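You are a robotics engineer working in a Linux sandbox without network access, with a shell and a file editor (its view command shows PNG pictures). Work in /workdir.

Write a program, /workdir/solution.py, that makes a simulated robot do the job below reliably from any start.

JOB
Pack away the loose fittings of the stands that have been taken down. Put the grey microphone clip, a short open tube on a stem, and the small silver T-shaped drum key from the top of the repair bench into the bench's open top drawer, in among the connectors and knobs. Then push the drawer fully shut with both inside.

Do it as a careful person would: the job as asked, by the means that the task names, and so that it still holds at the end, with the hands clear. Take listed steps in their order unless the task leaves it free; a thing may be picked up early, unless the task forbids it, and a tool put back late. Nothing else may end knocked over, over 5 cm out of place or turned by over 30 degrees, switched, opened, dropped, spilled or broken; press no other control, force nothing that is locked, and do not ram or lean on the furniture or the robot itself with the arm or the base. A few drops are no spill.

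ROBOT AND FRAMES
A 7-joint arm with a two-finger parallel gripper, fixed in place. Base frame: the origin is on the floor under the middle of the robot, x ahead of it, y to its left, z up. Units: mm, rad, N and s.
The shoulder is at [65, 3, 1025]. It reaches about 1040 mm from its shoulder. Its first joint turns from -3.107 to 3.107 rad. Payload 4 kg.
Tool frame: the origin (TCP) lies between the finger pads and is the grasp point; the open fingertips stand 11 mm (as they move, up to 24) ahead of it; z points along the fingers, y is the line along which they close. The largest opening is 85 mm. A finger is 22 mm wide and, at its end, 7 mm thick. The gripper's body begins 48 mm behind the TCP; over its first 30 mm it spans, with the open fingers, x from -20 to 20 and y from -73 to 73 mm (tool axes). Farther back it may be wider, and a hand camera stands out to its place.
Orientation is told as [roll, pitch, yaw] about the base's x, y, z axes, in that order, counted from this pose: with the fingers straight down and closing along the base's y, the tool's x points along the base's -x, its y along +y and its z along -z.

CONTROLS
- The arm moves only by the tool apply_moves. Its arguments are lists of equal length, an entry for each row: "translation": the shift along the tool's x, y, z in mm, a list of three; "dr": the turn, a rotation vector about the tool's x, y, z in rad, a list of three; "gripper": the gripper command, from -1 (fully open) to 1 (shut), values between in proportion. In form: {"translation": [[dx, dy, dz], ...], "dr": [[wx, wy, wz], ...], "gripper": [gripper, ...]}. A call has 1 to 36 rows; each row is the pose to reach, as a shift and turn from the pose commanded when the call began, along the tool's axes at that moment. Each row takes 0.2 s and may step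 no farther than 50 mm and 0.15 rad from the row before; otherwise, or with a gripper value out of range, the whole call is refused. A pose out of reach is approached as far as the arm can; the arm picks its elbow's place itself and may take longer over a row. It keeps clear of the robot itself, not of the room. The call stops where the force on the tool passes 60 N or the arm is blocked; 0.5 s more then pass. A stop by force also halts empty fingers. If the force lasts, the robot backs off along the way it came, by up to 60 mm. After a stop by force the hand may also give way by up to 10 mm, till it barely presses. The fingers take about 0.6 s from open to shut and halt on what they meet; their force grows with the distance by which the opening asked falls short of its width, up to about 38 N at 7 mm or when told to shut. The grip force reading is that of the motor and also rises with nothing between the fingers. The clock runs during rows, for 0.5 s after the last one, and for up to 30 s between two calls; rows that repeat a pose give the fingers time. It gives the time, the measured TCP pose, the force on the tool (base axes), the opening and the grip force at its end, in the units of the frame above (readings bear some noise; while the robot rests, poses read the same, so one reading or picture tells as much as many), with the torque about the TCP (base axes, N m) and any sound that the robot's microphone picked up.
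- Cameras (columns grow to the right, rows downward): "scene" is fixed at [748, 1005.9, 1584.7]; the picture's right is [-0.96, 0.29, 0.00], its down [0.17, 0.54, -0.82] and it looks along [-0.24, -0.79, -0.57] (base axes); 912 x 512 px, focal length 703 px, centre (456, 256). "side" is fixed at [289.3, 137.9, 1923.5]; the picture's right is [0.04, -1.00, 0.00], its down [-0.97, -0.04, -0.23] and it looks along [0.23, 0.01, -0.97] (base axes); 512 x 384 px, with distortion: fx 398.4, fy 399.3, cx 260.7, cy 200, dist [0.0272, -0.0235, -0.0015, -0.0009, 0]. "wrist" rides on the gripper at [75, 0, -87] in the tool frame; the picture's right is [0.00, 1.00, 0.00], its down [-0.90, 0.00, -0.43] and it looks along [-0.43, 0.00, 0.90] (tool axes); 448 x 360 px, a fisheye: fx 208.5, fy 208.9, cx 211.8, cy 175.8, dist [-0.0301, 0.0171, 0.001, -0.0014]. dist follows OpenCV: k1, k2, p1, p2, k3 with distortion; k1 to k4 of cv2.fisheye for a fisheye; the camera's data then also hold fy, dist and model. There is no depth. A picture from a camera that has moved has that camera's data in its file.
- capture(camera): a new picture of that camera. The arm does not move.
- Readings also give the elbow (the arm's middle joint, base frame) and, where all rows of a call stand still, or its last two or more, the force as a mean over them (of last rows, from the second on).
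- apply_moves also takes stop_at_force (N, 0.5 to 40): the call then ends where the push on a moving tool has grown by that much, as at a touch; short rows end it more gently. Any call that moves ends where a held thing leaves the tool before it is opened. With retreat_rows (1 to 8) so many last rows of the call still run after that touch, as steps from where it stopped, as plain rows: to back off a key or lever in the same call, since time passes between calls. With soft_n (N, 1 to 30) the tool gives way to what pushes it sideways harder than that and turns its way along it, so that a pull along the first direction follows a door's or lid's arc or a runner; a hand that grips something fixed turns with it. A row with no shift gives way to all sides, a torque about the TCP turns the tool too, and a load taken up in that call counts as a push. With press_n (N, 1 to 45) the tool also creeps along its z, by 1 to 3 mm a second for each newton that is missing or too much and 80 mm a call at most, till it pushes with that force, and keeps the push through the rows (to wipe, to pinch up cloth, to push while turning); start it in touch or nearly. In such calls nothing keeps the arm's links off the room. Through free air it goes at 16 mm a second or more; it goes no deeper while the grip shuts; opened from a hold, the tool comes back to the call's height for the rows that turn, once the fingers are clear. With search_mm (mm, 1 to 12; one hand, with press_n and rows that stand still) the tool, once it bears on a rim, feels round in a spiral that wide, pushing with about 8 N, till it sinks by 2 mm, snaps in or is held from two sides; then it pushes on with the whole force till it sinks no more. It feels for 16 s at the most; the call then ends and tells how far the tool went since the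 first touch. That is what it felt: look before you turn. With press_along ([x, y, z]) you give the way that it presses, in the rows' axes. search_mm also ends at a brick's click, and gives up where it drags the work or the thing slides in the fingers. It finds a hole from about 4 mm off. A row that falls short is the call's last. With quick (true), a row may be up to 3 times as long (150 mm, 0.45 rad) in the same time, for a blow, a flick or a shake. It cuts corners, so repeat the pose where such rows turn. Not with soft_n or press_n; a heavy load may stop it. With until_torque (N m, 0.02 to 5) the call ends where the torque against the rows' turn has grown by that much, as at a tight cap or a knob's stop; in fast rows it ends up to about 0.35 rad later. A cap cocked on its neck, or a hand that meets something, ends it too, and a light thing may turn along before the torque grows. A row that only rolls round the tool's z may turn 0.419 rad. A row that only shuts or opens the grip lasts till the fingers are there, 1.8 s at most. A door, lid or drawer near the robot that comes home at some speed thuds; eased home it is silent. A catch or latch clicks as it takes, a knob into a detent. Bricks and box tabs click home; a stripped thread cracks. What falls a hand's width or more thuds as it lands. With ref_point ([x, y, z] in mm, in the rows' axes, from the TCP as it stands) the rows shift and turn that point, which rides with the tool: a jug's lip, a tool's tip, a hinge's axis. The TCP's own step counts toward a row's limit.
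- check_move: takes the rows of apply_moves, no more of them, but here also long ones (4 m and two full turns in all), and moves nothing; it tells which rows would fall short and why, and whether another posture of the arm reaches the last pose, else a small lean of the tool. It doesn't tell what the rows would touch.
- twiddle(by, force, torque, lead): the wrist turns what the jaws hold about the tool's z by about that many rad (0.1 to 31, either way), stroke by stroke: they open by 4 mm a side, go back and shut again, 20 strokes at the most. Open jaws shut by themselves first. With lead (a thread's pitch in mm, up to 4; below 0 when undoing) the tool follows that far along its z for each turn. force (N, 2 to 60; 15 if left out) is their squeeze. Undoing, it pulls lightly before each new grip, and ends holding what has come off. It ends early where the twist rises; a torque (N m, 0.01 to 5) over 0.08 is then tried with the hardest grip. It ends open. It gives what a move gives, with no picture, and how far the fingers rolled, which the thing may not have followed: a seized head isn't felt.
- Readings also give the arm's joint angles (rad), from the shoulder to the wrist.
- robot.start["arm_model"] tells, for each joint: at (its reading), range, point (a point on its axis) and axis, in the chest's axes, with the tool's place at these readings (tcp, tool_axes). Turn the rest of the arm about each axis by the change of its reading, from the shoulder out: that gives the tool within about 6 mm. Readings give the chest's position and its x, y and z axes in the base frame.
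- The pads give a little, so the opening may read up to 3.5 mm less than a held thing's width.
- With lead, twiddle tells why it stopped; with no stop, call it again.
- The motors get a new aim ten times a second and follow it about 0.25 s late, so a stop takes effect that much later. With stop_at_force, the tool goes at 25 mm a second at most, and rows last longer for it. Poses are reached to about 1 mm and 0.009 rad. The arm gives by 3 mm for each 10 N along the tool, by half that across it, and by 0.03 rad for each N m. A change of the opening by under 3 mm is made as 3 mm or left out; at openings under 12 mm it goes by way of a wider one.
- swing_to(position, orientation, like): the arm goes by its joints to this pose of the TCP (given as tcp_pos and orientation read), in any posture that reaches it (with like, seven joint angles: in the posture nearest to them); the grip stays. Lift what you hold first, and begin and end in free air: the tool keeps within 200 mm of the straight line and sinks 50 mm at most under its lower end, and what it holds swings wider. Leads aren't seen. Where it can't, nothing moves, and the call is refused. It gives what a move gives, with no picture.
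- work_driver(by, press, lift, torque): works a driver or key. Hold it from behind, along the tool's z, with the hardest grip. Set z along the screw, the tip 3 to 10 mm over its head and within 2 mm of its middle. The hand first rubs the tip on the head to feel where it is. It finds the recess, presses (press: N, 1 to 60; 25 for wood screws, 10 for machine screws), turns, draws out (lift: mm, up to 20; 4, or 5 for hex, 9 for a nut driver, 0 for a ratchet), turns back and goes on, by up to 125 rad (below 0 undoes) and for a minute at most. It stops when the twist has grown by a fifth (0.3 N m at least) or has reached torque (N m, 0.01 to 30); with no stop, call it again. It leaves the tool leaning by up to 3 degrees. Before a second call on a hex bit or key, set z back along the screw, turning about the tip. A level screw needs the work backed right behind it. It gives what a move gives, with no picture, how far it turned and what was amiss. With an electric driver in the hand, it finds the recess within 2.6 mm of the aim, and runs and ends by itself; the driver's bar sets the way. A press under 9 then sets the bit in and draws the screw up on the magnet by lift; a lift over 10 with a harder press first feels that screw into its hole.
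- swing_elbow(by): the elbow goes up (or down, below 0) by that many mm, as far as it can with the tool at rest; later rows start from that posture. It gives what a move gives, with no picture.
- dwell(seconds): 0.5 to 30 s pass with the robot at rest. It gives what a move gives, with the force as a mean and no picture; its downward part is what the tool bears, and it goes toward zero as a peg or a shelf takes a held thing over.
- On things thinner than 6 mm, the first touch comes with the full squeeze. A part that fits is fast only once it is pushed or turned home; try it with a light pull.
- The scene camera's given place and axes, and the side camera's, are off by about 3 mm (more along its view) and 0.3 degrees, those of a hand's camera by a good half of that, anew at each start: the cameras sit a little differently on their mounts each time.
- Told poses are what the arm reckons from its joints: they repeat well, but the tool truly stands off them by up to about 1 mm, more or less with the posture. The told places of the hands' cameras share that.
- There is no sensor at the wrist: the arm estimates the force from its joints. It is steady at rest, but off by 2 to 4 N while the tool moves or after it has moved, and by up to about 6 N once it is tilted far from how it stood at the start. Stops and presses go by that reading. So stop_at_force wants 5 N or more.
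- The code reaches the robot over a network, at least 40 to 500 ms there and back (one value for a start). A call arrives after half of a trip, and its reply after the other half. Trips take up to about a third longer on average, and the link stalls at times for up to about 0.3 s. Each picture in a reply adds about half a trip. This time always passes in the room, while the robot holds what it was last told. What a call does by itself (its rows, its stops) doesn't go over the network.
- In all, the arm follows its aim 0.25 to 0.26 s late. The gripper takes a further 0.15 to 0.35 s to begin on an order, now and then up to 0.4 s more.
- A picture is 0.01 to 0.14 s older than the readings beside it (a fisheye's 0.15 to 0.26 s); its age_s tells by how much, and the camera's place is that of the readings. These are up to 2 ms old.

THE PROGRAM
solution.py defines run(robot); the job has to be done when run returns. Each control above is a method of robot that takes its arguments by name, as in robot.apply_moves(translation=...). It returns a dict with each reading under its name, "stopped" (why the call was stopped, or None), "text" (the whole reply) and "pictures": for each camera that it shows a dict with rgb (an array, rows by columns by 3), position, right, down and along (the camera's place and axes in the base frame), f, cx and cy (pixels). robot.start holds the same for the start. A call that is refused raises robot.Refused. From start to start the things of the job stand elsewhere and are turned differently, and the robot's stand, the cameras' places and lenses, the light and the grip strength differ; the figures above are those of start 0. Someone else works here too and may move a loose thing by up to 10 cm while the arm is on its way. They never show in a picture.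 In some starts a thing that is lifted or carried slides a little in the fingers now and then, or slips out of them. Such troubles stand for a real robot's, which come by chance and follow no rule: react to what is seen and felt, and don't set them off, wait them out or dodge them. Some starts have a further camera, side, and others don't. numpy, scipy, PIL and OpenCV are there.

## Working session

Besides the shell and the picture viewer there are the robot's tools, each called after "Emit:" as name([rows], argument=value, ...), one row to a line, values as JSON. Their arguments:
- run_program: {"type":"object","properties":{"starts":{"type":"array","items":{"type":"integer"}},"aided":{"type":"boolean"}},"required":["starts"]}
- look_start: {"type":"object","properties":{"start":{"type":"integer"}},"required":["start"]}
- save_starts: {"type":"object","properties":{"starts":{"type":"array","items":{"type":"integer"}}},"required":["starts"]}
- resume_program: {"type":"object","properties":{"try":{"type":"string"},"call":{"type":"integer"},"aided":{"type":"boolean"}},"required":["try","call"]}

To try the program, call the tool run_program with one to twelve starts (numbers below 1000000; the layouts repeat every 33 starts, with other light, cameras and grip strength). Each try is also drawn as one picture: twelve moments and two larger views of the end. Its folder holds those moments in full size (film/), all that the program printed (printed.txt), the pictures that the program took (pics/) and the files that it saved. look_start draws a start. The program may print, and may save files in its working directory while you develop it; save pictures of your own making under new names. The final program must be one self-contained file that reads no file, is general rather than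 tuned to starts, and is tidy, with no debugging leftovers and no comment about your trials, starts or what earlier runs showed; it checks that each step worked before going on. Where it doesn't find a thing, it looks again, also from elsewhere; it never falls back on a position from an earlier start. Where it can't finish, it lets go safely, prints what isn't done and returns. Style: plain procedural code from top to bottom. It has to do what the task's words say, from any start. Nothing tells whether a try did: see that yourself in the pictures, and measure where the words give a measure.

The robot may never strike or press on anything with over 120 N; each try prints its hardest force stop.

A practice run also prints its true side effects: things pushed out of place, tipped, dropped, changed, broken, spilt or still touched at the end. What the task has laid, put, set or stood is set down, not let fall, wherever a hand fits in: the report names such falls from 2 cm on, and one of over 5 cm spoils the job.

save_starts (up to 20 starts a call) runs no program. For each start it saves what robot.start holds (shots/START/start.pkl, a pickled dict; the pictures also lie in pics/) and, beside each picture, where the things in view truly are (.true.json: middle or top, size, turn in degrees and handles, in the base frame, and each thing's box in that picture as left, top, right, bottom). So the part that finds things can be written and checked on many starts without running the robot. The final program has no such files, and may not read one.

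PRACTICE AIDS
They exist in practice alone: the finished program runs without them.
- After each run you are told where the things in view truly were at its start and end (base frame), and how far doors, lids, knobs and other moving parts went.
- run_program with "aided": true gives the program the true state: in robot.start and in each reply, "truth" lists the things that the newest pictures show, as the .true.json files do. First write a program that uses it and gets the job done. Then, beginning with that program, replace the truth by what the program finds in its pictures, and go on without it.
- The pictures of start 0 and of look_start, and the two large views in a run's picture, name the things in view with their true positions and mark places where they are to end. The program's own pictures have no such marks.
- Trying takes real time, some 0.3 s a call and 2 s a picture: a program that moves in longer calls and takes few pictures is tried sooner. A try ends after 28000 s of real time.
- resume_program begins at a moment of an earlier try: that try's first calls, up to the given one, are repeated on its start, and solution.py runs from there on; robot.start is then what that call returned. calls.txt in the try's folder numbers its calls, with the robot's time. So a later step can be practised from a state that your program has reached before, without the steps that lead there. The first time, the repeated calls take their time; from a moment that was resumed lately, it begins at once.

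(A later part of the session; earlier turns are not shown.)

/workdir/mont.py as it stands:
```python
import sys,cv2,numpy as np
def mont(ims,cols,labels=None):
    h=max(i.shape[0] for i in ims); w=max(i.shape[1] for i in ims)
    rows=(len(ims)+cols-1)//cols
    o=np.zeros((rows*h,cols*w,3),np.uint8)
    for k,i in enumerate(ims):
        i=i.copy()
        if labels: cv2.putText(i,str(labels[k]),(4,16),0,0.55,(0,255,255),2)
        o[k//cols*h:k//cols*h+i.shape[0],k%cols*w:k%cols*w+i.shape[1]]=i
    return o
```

View /workdir/v/side0.png

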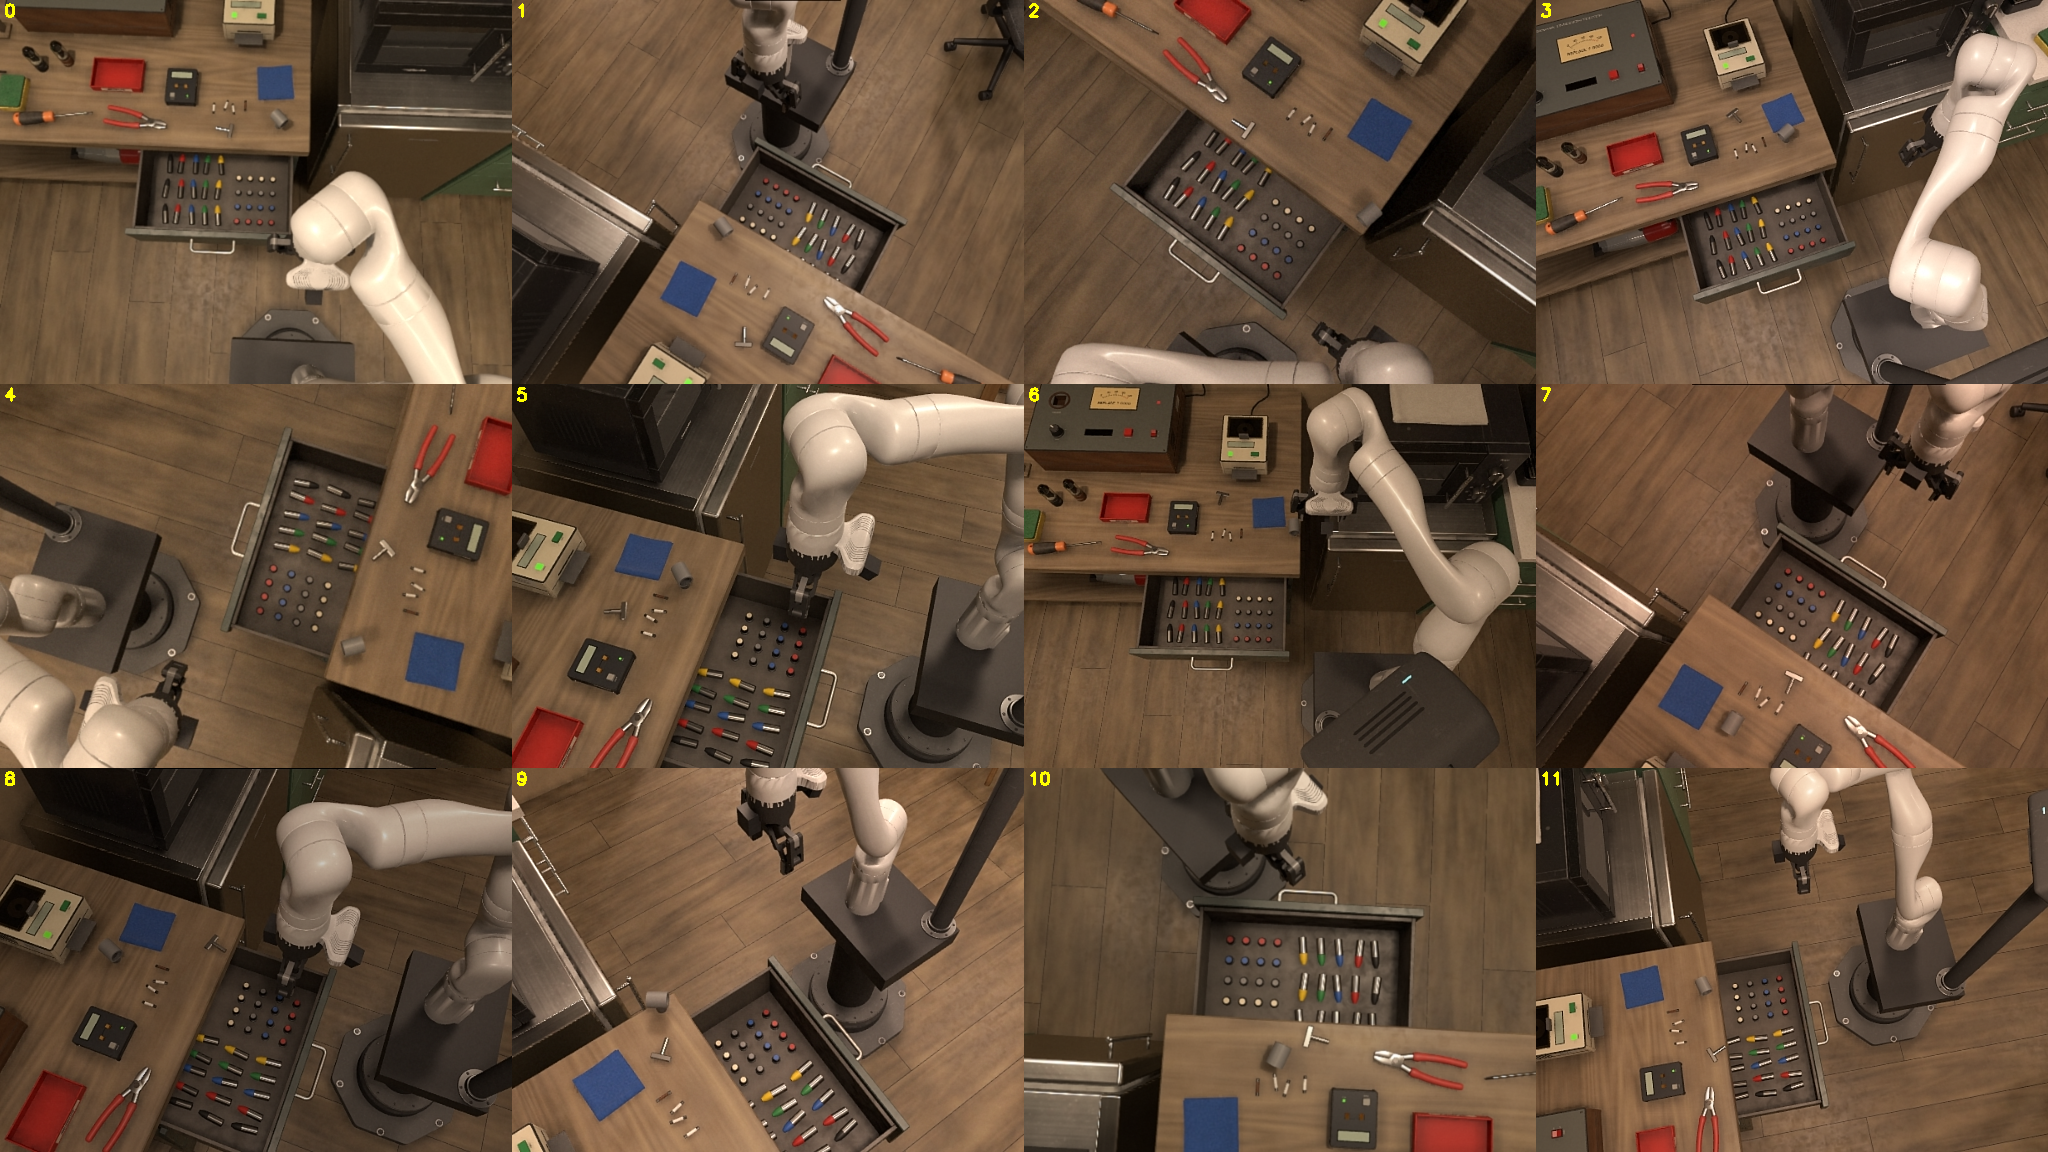

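View /workdir/v/scene0.png

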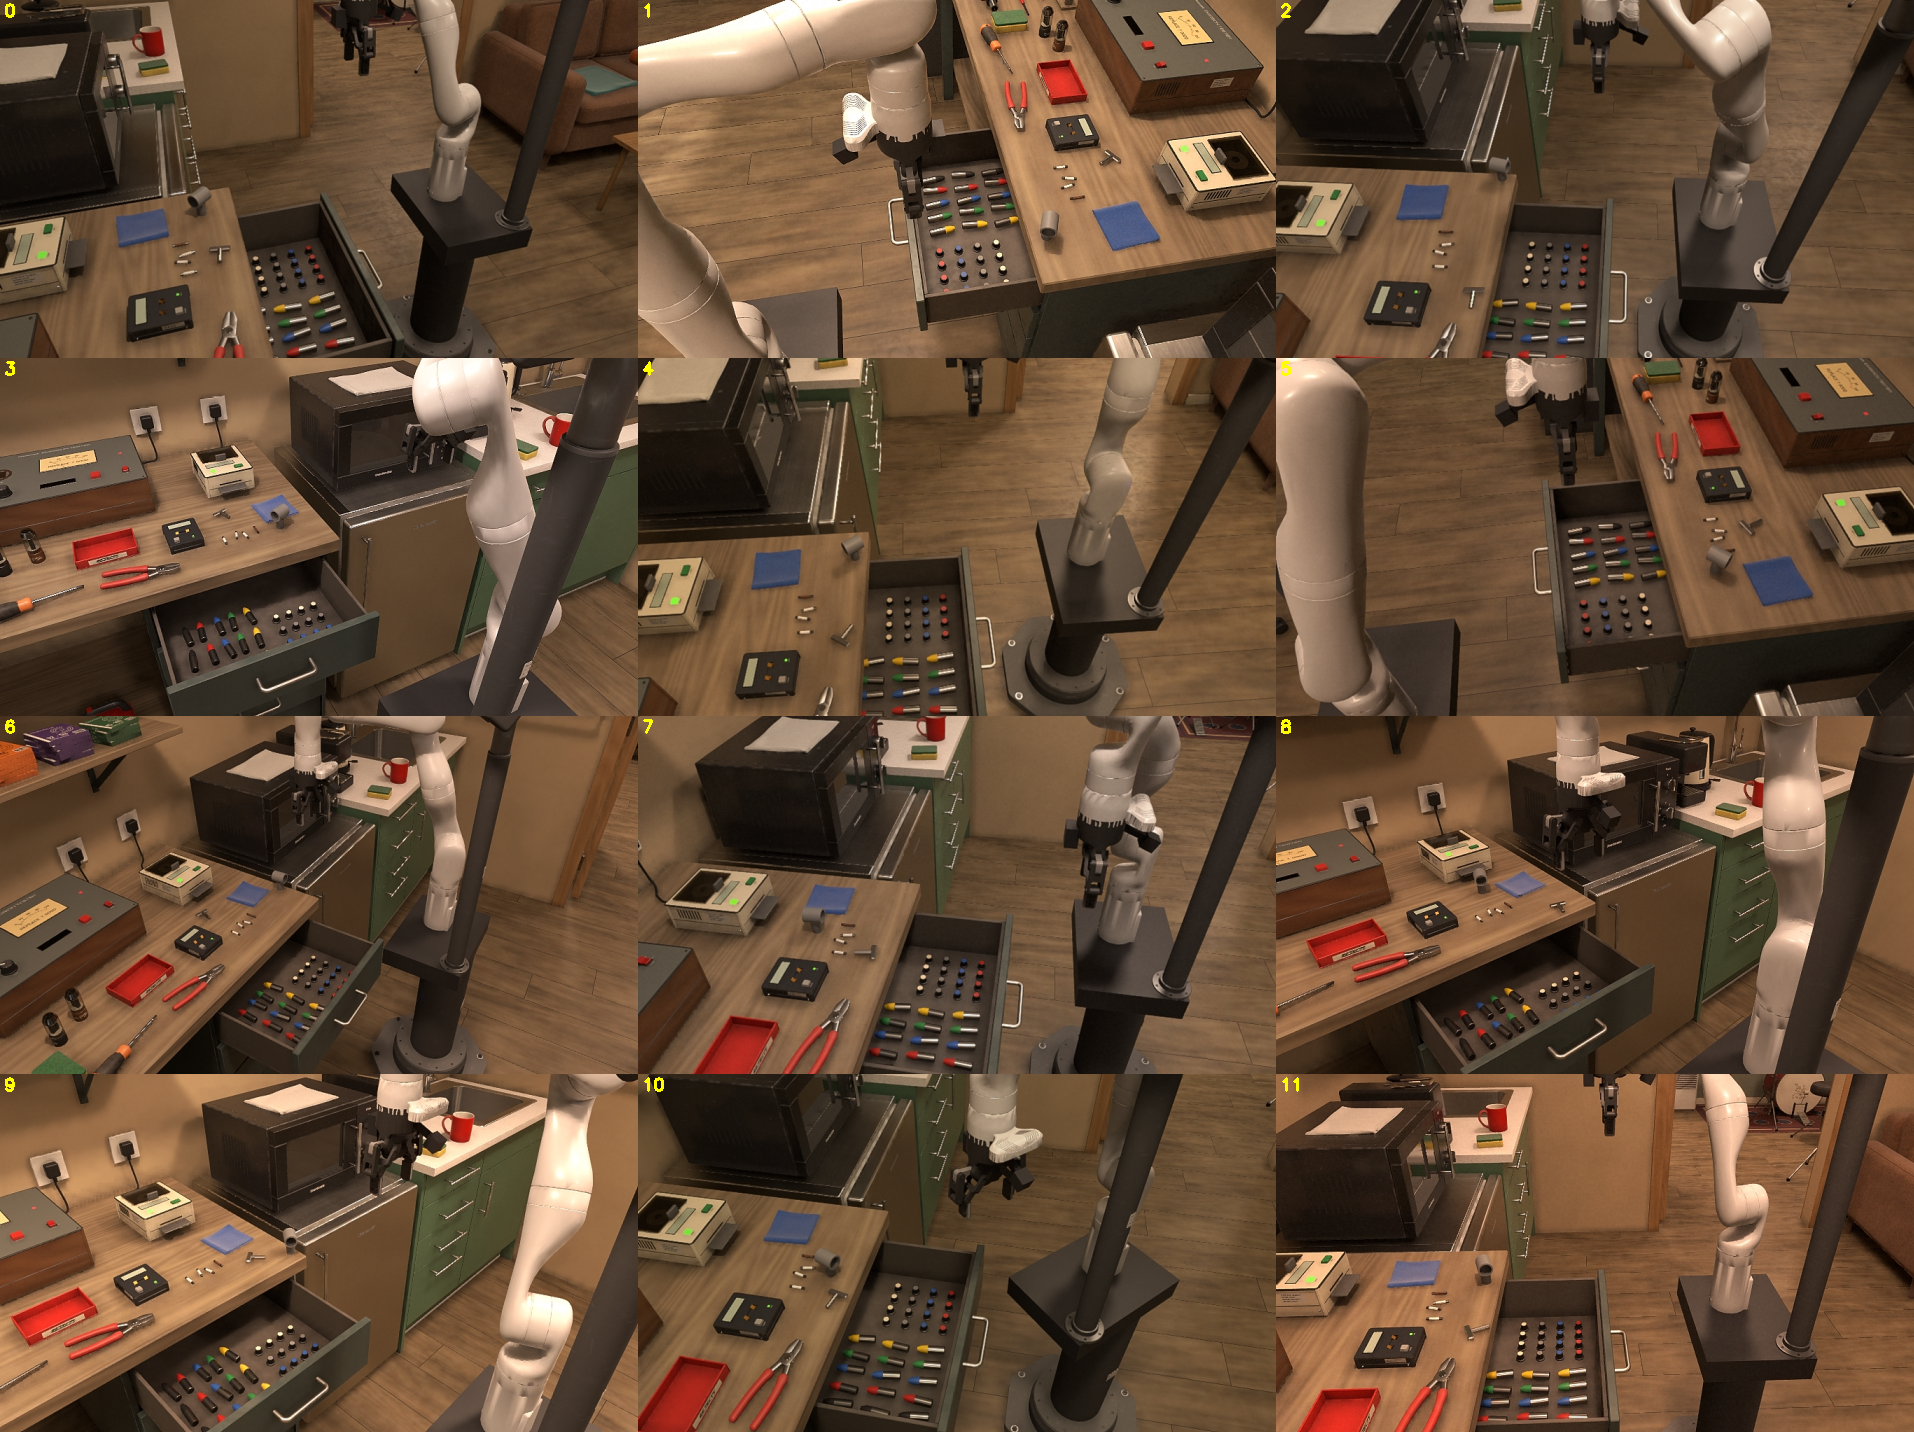

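View /workdir/v/wrist0.png

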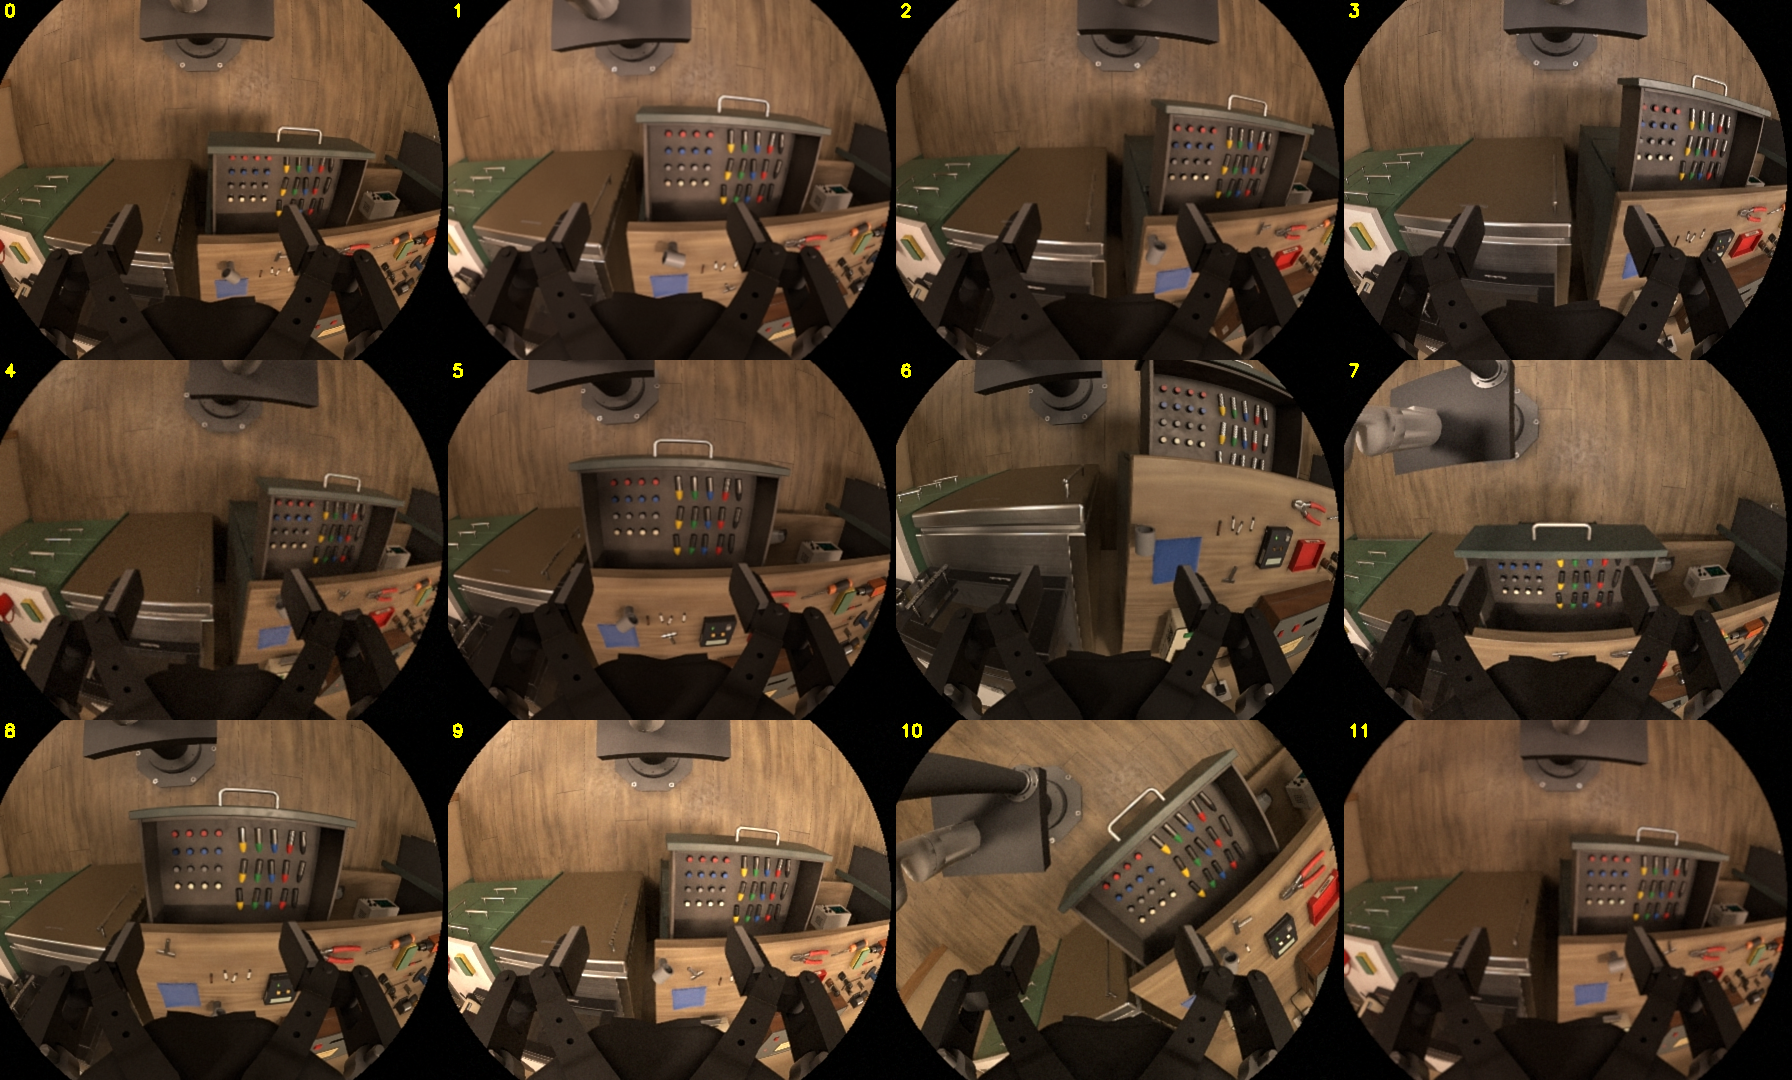

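View /workdir/v/side1.png

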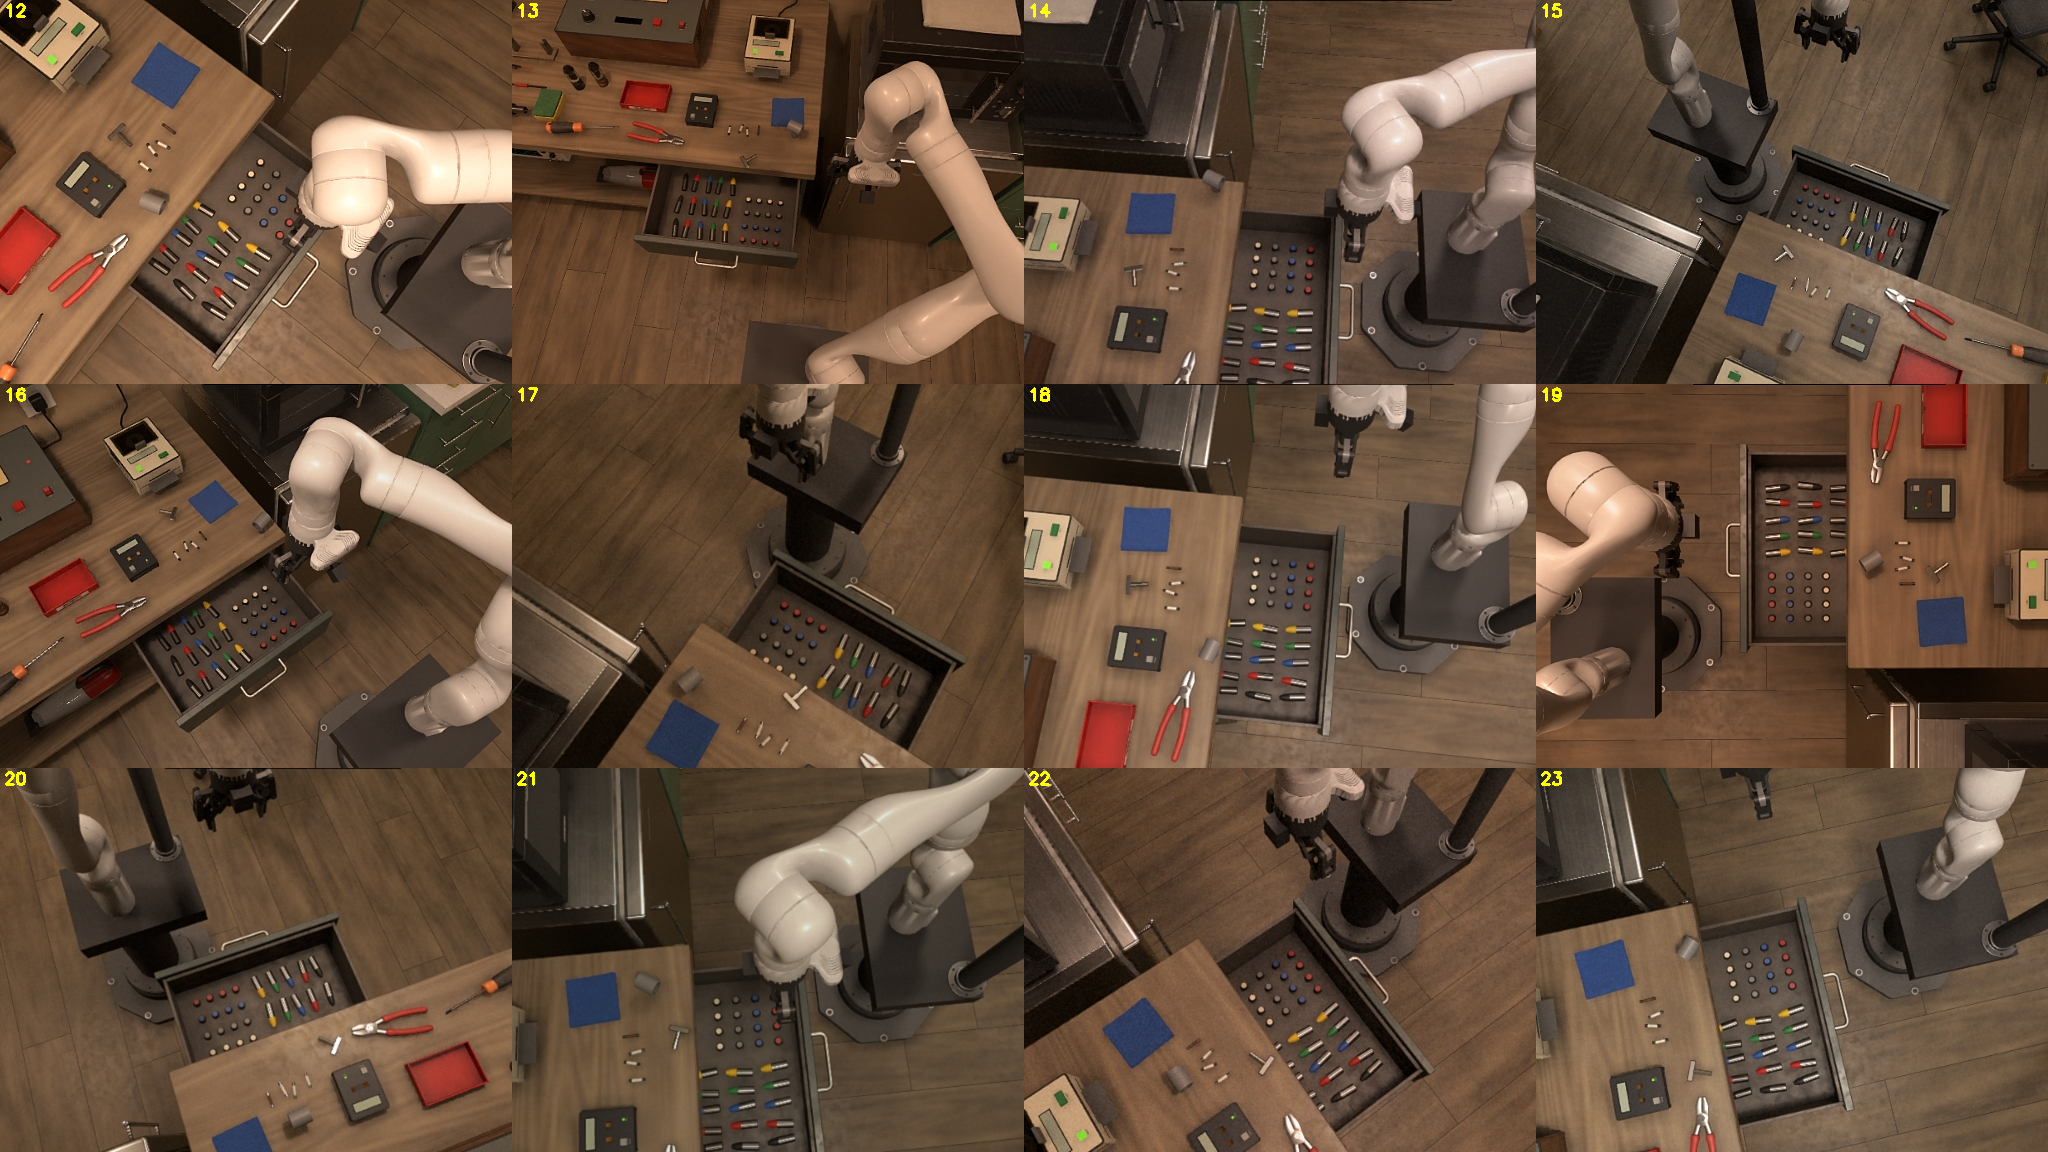

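View /workdir/v/scene2.png

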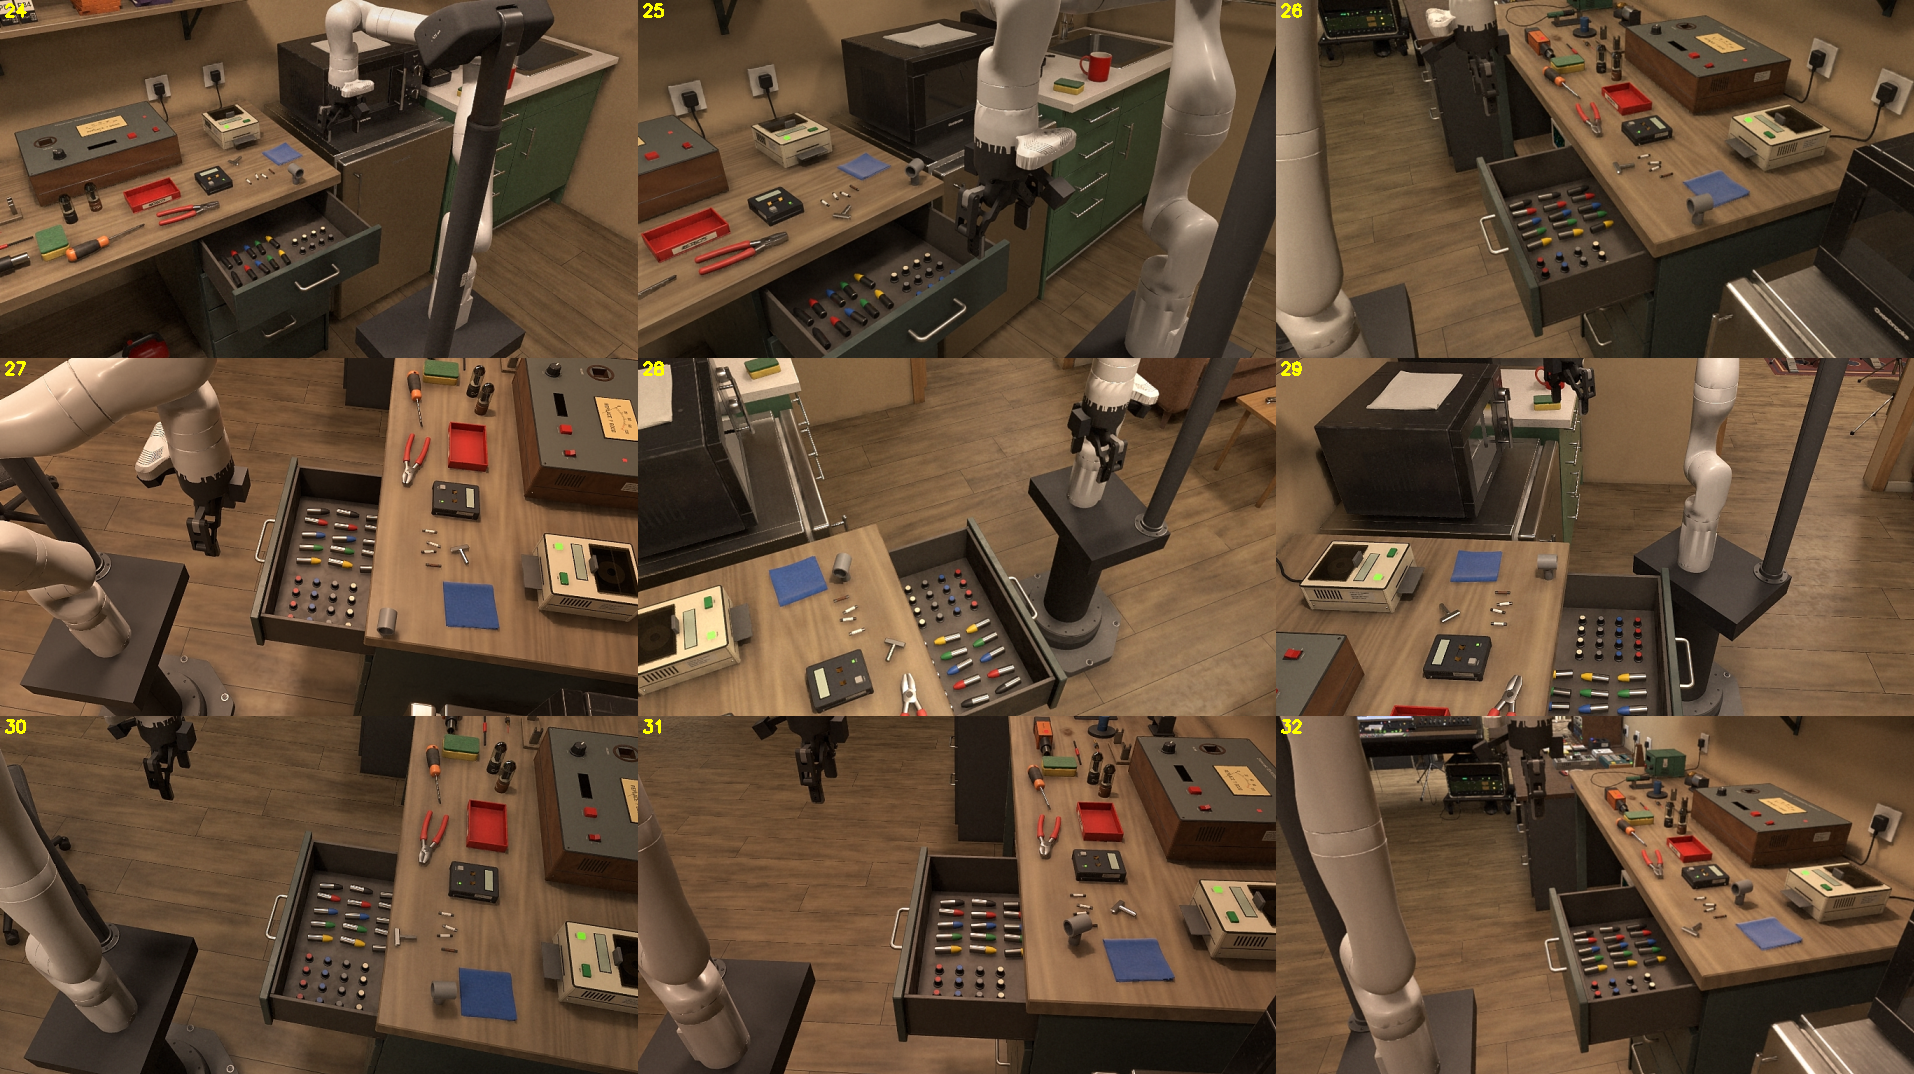

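```bash
cd /workdir; cat > lib.py <<'E'
import pickle,json,glob,numpy as np,cv2
from mont import mont
def project(c,P):
    P=np.asarray(P,float)-np.asarray(c['position'])
    x=P@np.asarray(c['right']);y=P@np.asarray(c['down']);z=P@np.asarray(c['along'])
    fy=c.get('fy',c['f'])
    if c.get('model')=='fisheye':
        r=np.hypot(x,y)+1e-9;t=np.arctan2(r,z);k=c['dist'];t2=t*t
        d=t*(1+t2*(k[0]+t2*(k[1]+t2*(k[2]+t2*k[3]))))/r
        a,b=x*d,y*d
    else:
        z=np.maximum(z,1e-3);a,b=x/z,y/z
        if 'dist' in c:
            k1,k2,p1,p2,k3=c['dist'];r2=np.minimum(a*a+b*b,1.2);g=1+r2*(k1+r2*(k2+r2*k3))
            a,b=a*g+2*p1*a*b+p2*(r2+2*a*a),b*g+p1*(r2+2*b*b)+2*p2*a*b
    return np.stack([c['cx']+c['f']*a,c['cy']+fy*b],-1)
def load(n):
    s=pickle.load(open(f'shots/{n}/start.pkl','rb'));th={}
    for f in glob.glob(f'shots/{n}/pics/*.true.json'):
        for t in json.load(open(f))['things']:
            if 'top' not in t: th[t['name']]=t
    return s,th
def frame_of(th):
    d=th['top bench drawer'];u=-np.array(d['axis']);u/=np.linalg.norm(u)
    o=np.array(d['handles'][0])+u*(302+d['now']-250);o[2]=0
    return o,u,np.array([-u[1],u[0],0])
def ortho(c,fr,z,ur,vr,step):
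    o,u,v=fr
    U,V=np.meshgrid(np.arange(ur[1],ur[0],-step),np.arange(vr[1],vr[0],-step),indexing='ij')
    P=o+U[...,None]*u+V[...,None]*v+np.array([0,0,z])
    q=project(c,P).astype(np.float32)
    return cv2.remap(c['rgb'],q[...,0],q[...,1],cv2.INTER_CUBIC)
def grid(im,ur,vr,step,g=50):
    im=im.copy()
    for u in range(int(np.ceil(ur[0]/g))*g,int(ur[1]),g):
        y=int(round((ur[1]-u)/step));cv2.line(im,(0,y),(12,y),(0,255,255),1);cv2.putText(im,str(u),(14,y+4),0,.4,(0,255,255),1)
    for v in range(int(np.ceil(vr[0]/g))*g,int(vr[1]),g):
        x=int(round((vr[1]-v)/step));cv2.line(im,(x,0),(x,12),(0,255,255),1);cv2.putText(im,str(v),(x-12,24),0,.4,(0,255,255),1)
    return im
E
python3 - <<'E'
from lib import *
ur=(-350,400);vr=(-350,350);st=.8
out=[]
for z in (900,735):
    ims=[]
    for n in range(33):
        s,th=load(n);fr=frame_of(th)
        for k in ('scene','side'):
            c=s['pictures'][k]
            if c['along'][2]>-0.75: continue
            i=ortho(c,fr,z,ur,vr,st).astype(np.float32);i[i.sum(-1)==0]=np.nan;ims.append(i.astype(np.float16))
    m=np.nan_to_num(np.nanmedian(np.array(ims),0)).astype(np.float32)
    out.append(grid(np.clip(m*1.4,0,255).astype(np.uint8)[...,::-1],ur,vr,st))
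    if z==900:
        for n in range(33):
            s,th=load(n);o,u,v=frame_of(th)
            for nm,col in(('drum key',(0,255,0)),('microphone clip',(255,0,255))):
                p=np.array(th[nm]['centre'])-o
                cv2.circle(out[-1],(int((vr[1]-p@v)/st),int((ur[1]-p@u)/st)),3,col,-1)
cv2.imwrite('v/a.png',np.hstack(out))
E
cat > solution.py <<'E'
import numpy as np, pickle
from scipy.spatial.transform import Rotation as Ro
R0=np.diag([-1.,1,-1])
def rot(r): return Ro.from_euler('xyz',r['orientation']).as_matrix()@R0
def go(robot,r,p,R,g,step=45):
    p0=np.array(r['tcp_pos']);A=rot(r)
    d=A.T@(np.array(p)-p0);w=Ro.from_matrix(A.T@R).as_rotvec()
    n=int(max(2,np.ceil(np.linalg.norm(d)/step),np.ceil(np.linalg.norm(w)/.14)))
    s=np.r_[np.arange(1,n+1)/n,1,1]
    r=robot.apply_moves(translation=(s[:,None]*d).tolist(),dr=(s[:,None]*w).tolist(),gripper=[g]*len(s))
    print(np.round(p),r['text'],list(r['pictures']))
    return r
def ori(yaw,tilt=0): return Ro.from_euler('z',yaw).as_matrix()@Ro.from_euler('y',tilt).as_matrix()@R0
def run(robot):
    r=robot.start
    print(r['truth'])
    log=[]
    def G(p,R,g=-1):
        nonlocal r
        r=go(robot,r,p,R,g);log.append(r)
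    print(robot.check_move(translation=[[0,0,0]]*4,dr=[[0,0,a] for a in(-1,-2,-3,-4)],gripper=[-1]*4))
    print(robot.check_move(translation=[[0,0,0]]*4,dr=[[0,0,a] for a in(1,2,3,4)],gripper=[-1]*4))
    G([560,280,1050],ori(0))
    G([560,280,900],ori(0))
    G([560,250,830],ori(0),0.5)
    G([560,250,1000],ori(0))
    G([740,200,1080],ori(0))
    G([723,255,960],ori(0))
    G([723,255,935],ori(np.radians(-8)))
    G([723,255,1000],ori(0))
    G([743,107,1000],ori(np.radians(-47)))
    G([743,107,985],ori(np.radians(43)))
    c=robot.capture(camera='scene');log.append(c)
    G([743,107,1100],ori(0))
    pickle.dump(log,open('log.pkl','wb'))
E
```

```text
(no output)
```

View /workdir/v/a.png

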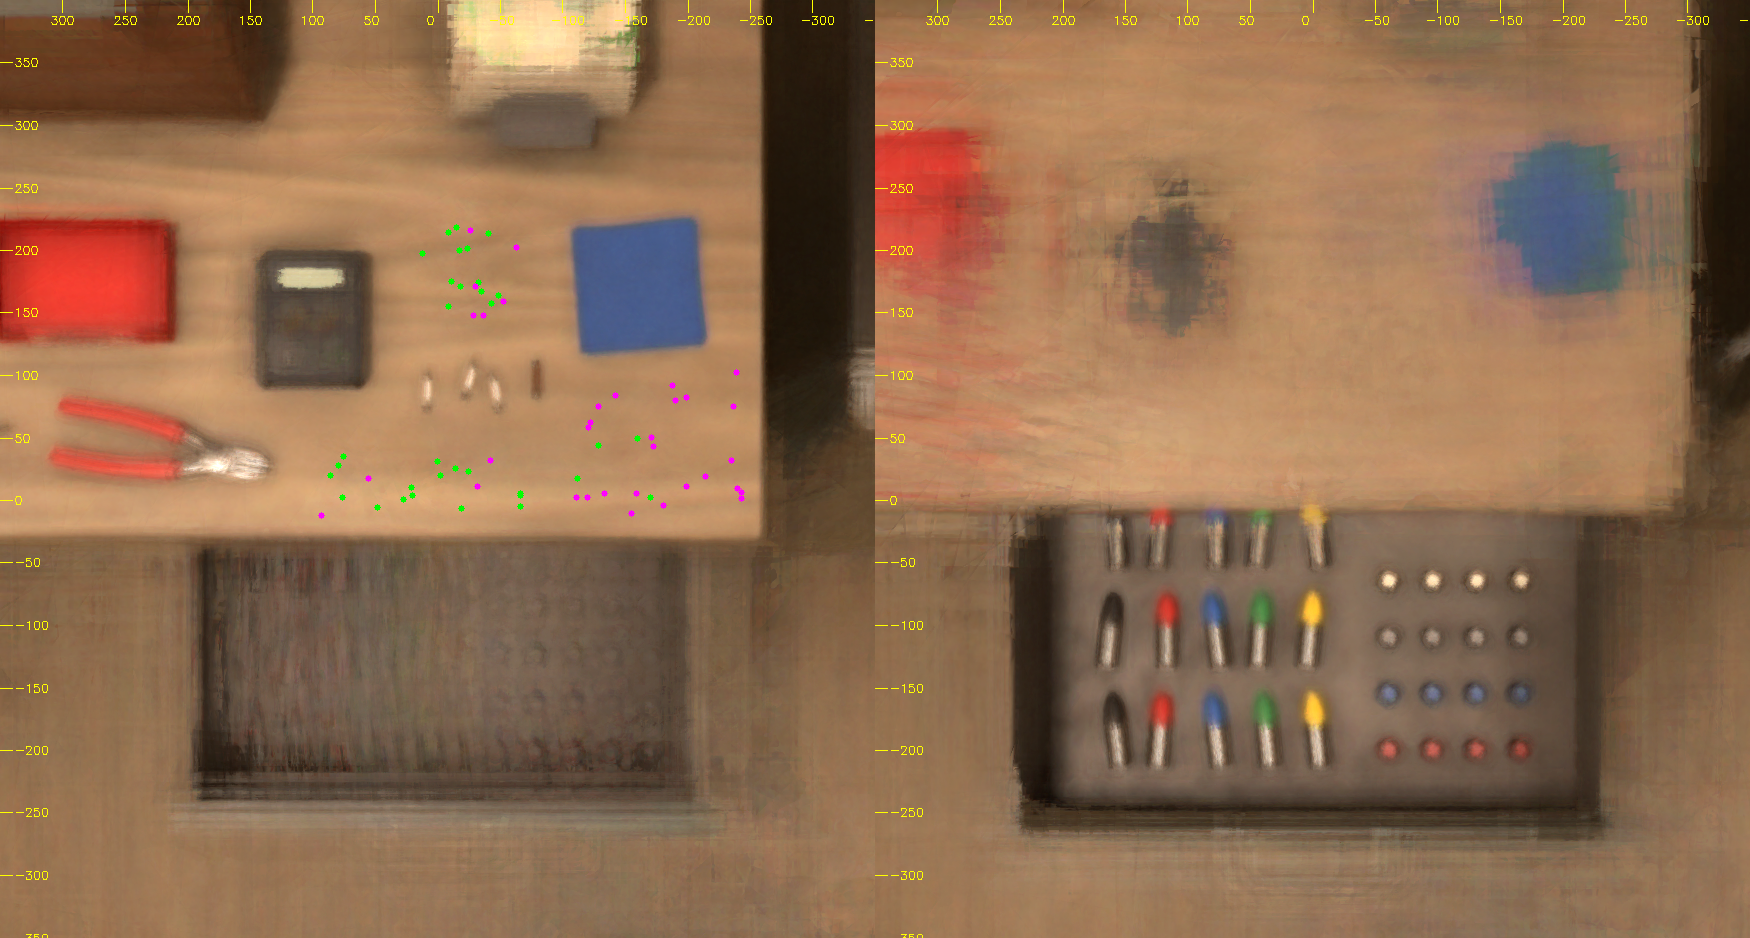

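Emit:
run_program(starts=[0], aided=true)

```text
start 0: the program ran to its end; ended at 23 s after 14 calls; force stops 0; side effects: none; picture: runs/003_start0/film.png
truly, at the start (base frame, mm): microphone clip middle [743.0, 107.0, 931.0], turned -47.0 degrees; top bench drawer top [700.0, 280.0, 724.0], turned -90.0 degrees; drum key middle [723.0, 255.0, 905.0], turned -98.0 degrees; top bench drawer middle [633.0, 280.0, 758.0], slid to 250.0 (shut 0.0, open 400.0)
truly, at the end (base frame, mm): microphone clip middle [743.0, 107.0, 931.0], turned -47.0 degrees; top bench drawer top [700.0, 280.0, 724.0], turned -90.0 degrees; drum key middle [723.0, 255.0, 905.0], turned -98.0 degrees; top bench drawer middle [633.0, 280.0, 758.0], slid to 250.0 (shut 0.0, open 400.0); ceramic fuse middle [796.0, 202.0, 903.0], turned -89.0 degrees; ceramic fuse middle [785.0, 234.0, 903.0], turned -79.0 degrees; ceramic fuse middle [795.0, 255.0, 903.0], turned 76.0 degrees; ceramic fuse middle [786.0, 289.0, 903.0], turned 90.0 degrees; bench rag middle [869.0, 119.0, 902.0], its own corners [[823.0, 67.0, 901.0], [827.0, 65.0, 902.0], [828.0, 68.0, 903.0], [824.0, 69.0, 905.0]], 27% lying open; spare knob middle [635.0, 150.0, 732.0], turned 166.0 degrees; spare knob middle [635.0, 185.0, 732.0], turned -133.0 degrees; spare knob middle [635.0, 115.0, 732.0], turned 32.0 degrees; spare knob middle [635.0, 220.0, 732.0], turned -153.0 degrees; fuse checker power button middle [808.0, 400.0, 927.0], slid to -0.0 (shut 0.0, open 2.0); fuse checker middle [840.0, 380.0, 914.0], turned -90.0 degrees; spare knob middle [590.0, 150.0, 732.0], turned 179.0 degrees
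truly, parts that move: top bench drawer slides from 0 (shut) to 400 (open) mm: 250 at the start, 250 to 250 on the way, 250 at the end; fuse checker power button slides from 0 (shut) to 2 (open) mm: -0 at the start, -0 to -0 on the way, -0 at the end
.017 rad)
joints allow a turn about the tool's z of: [5.236, -0.873]
chest position: [0.0, -0.1, 1024.7]
chest axes: [[1.0, 0.0, 0.0], [0.0, 1.0, 0.0], [0.0, 0.0, 1.0]] []
[ 723  255 1000] t: 19.6
tcp_pos: [594.7, 240.3, 1001.7]
orientation: [0.012, -0.007, -0.021]
contact_force: [2.0, 2.1, 0.1]
wrist_torque: [-0.56, 0.33, 0.27]
width: 85.1
grasp_force: 0.0
joint angles: [3.06, -1.093, 1.548, 1.018, 1.164, 1.817, 2.124]
elbow: [429.9, -18.9, 1224.1]
out of reach, approached as far as the arm can: row 1 (row 1: joint 1 at its end (1 is at the shoulder); short by 41.0 mm and 0.017 rad)
joints allow a turn about the tool's z of: [5.236, -0.873]
chest position: [0.0, -0.1, 1024.7]
chest axes: [[1.0, 0.0, 0.0], [0.0, 1.0, 0.0], [0.0, 0.0, 1.0]] []
[ 743  107 1000] t: 20.9
tcp_pos: [672.8, 169.3, 1000.5]
orientation: [0.011, -0.002, -0.445]
contact_force: [2.6, -0.6, 0.7]
wrist_torque: [-0.19, 0.31, 0.21]
width: 85.1
grasp_force: 0.1
joint angles: [3.06, -1.108, 1.684, 0.707, 1.176, 1.838, 2.042]
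elbow: [433.1, -18.1, 1218.0]
out of reach, approached as far as the arm can: row 4 (row 4: joint 1 at its end (1 is at the shoulder); short by 27.0 mm and 0.105 rad)
joints allow a turn about the tool's z of: [5.061, -1.047]
chest position: [0.0, -0.1, 1024.7]
chest axes: [[1.0, -0.0001, 0.0], [0.0001, 1.0, 0.0], [0.0, 0.0, 1.0]] []
[743 107 985] t: 21.9
tcp_pos: [680.9, 161.3, 998.1]
orientation: [0.011, -0.002, -0.313]
contact_force: [1.5, -1.6, 1.2]
wrist_torque: [0.05, 0.19, 0.26]
width: 85.1
grasp_force: 0.0
joint angles: [3.063, -1.122, 1.679, 0.665, 1.197, 1.847, 2.213]
elbow: [436.0, -17.2, 1213.2]
out of reach, approached as far as the arm can: row 2 (row 2: joint 1 at its end (1 is at the shoulder); short by 9.0 mm and 0.122 rad)
joints allow a turn about the tool's z of: [5.236, -0.873]
chest position: [0.0, -0.1, 1024.7]
chest axes: [[1.0, 0.0, 0.0], [0.0, 1.0, 0.0], [0.0, 0.0, 1.0]] []
[ 743  107 1100] t: 22.8
tcp_pos: [683.0, 157.9, 1001.7]
orientation: [0.019, -0.002, -0.304]
contact_force: [1.6, -1.2, 0.8]
wrist_torque: [0.31, 0.35, 0.12]
width: 85.1
grasp_force: 0.0
joint angles: [3.06, -1.119, 1.676, 0.653, 1.197, 1.848, 2.236]
elbow: [435.1, -19.1, 1214.0]
out of reach, approached as far as the arm can: row 1 (row 1: joint 1 at its end (1 is at the shoulder); short by 39.0 mm and 0.105 rad)
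joints allow a turn about the tool's z of: [5.236, -0.873]
chest position: [0.0, -0.1, 1024.7]
chest axes: [[1.0, 0.0, 0.0], [0.0, 1.0, 0.0], [0.0, 0.0, 1.0]] []
```

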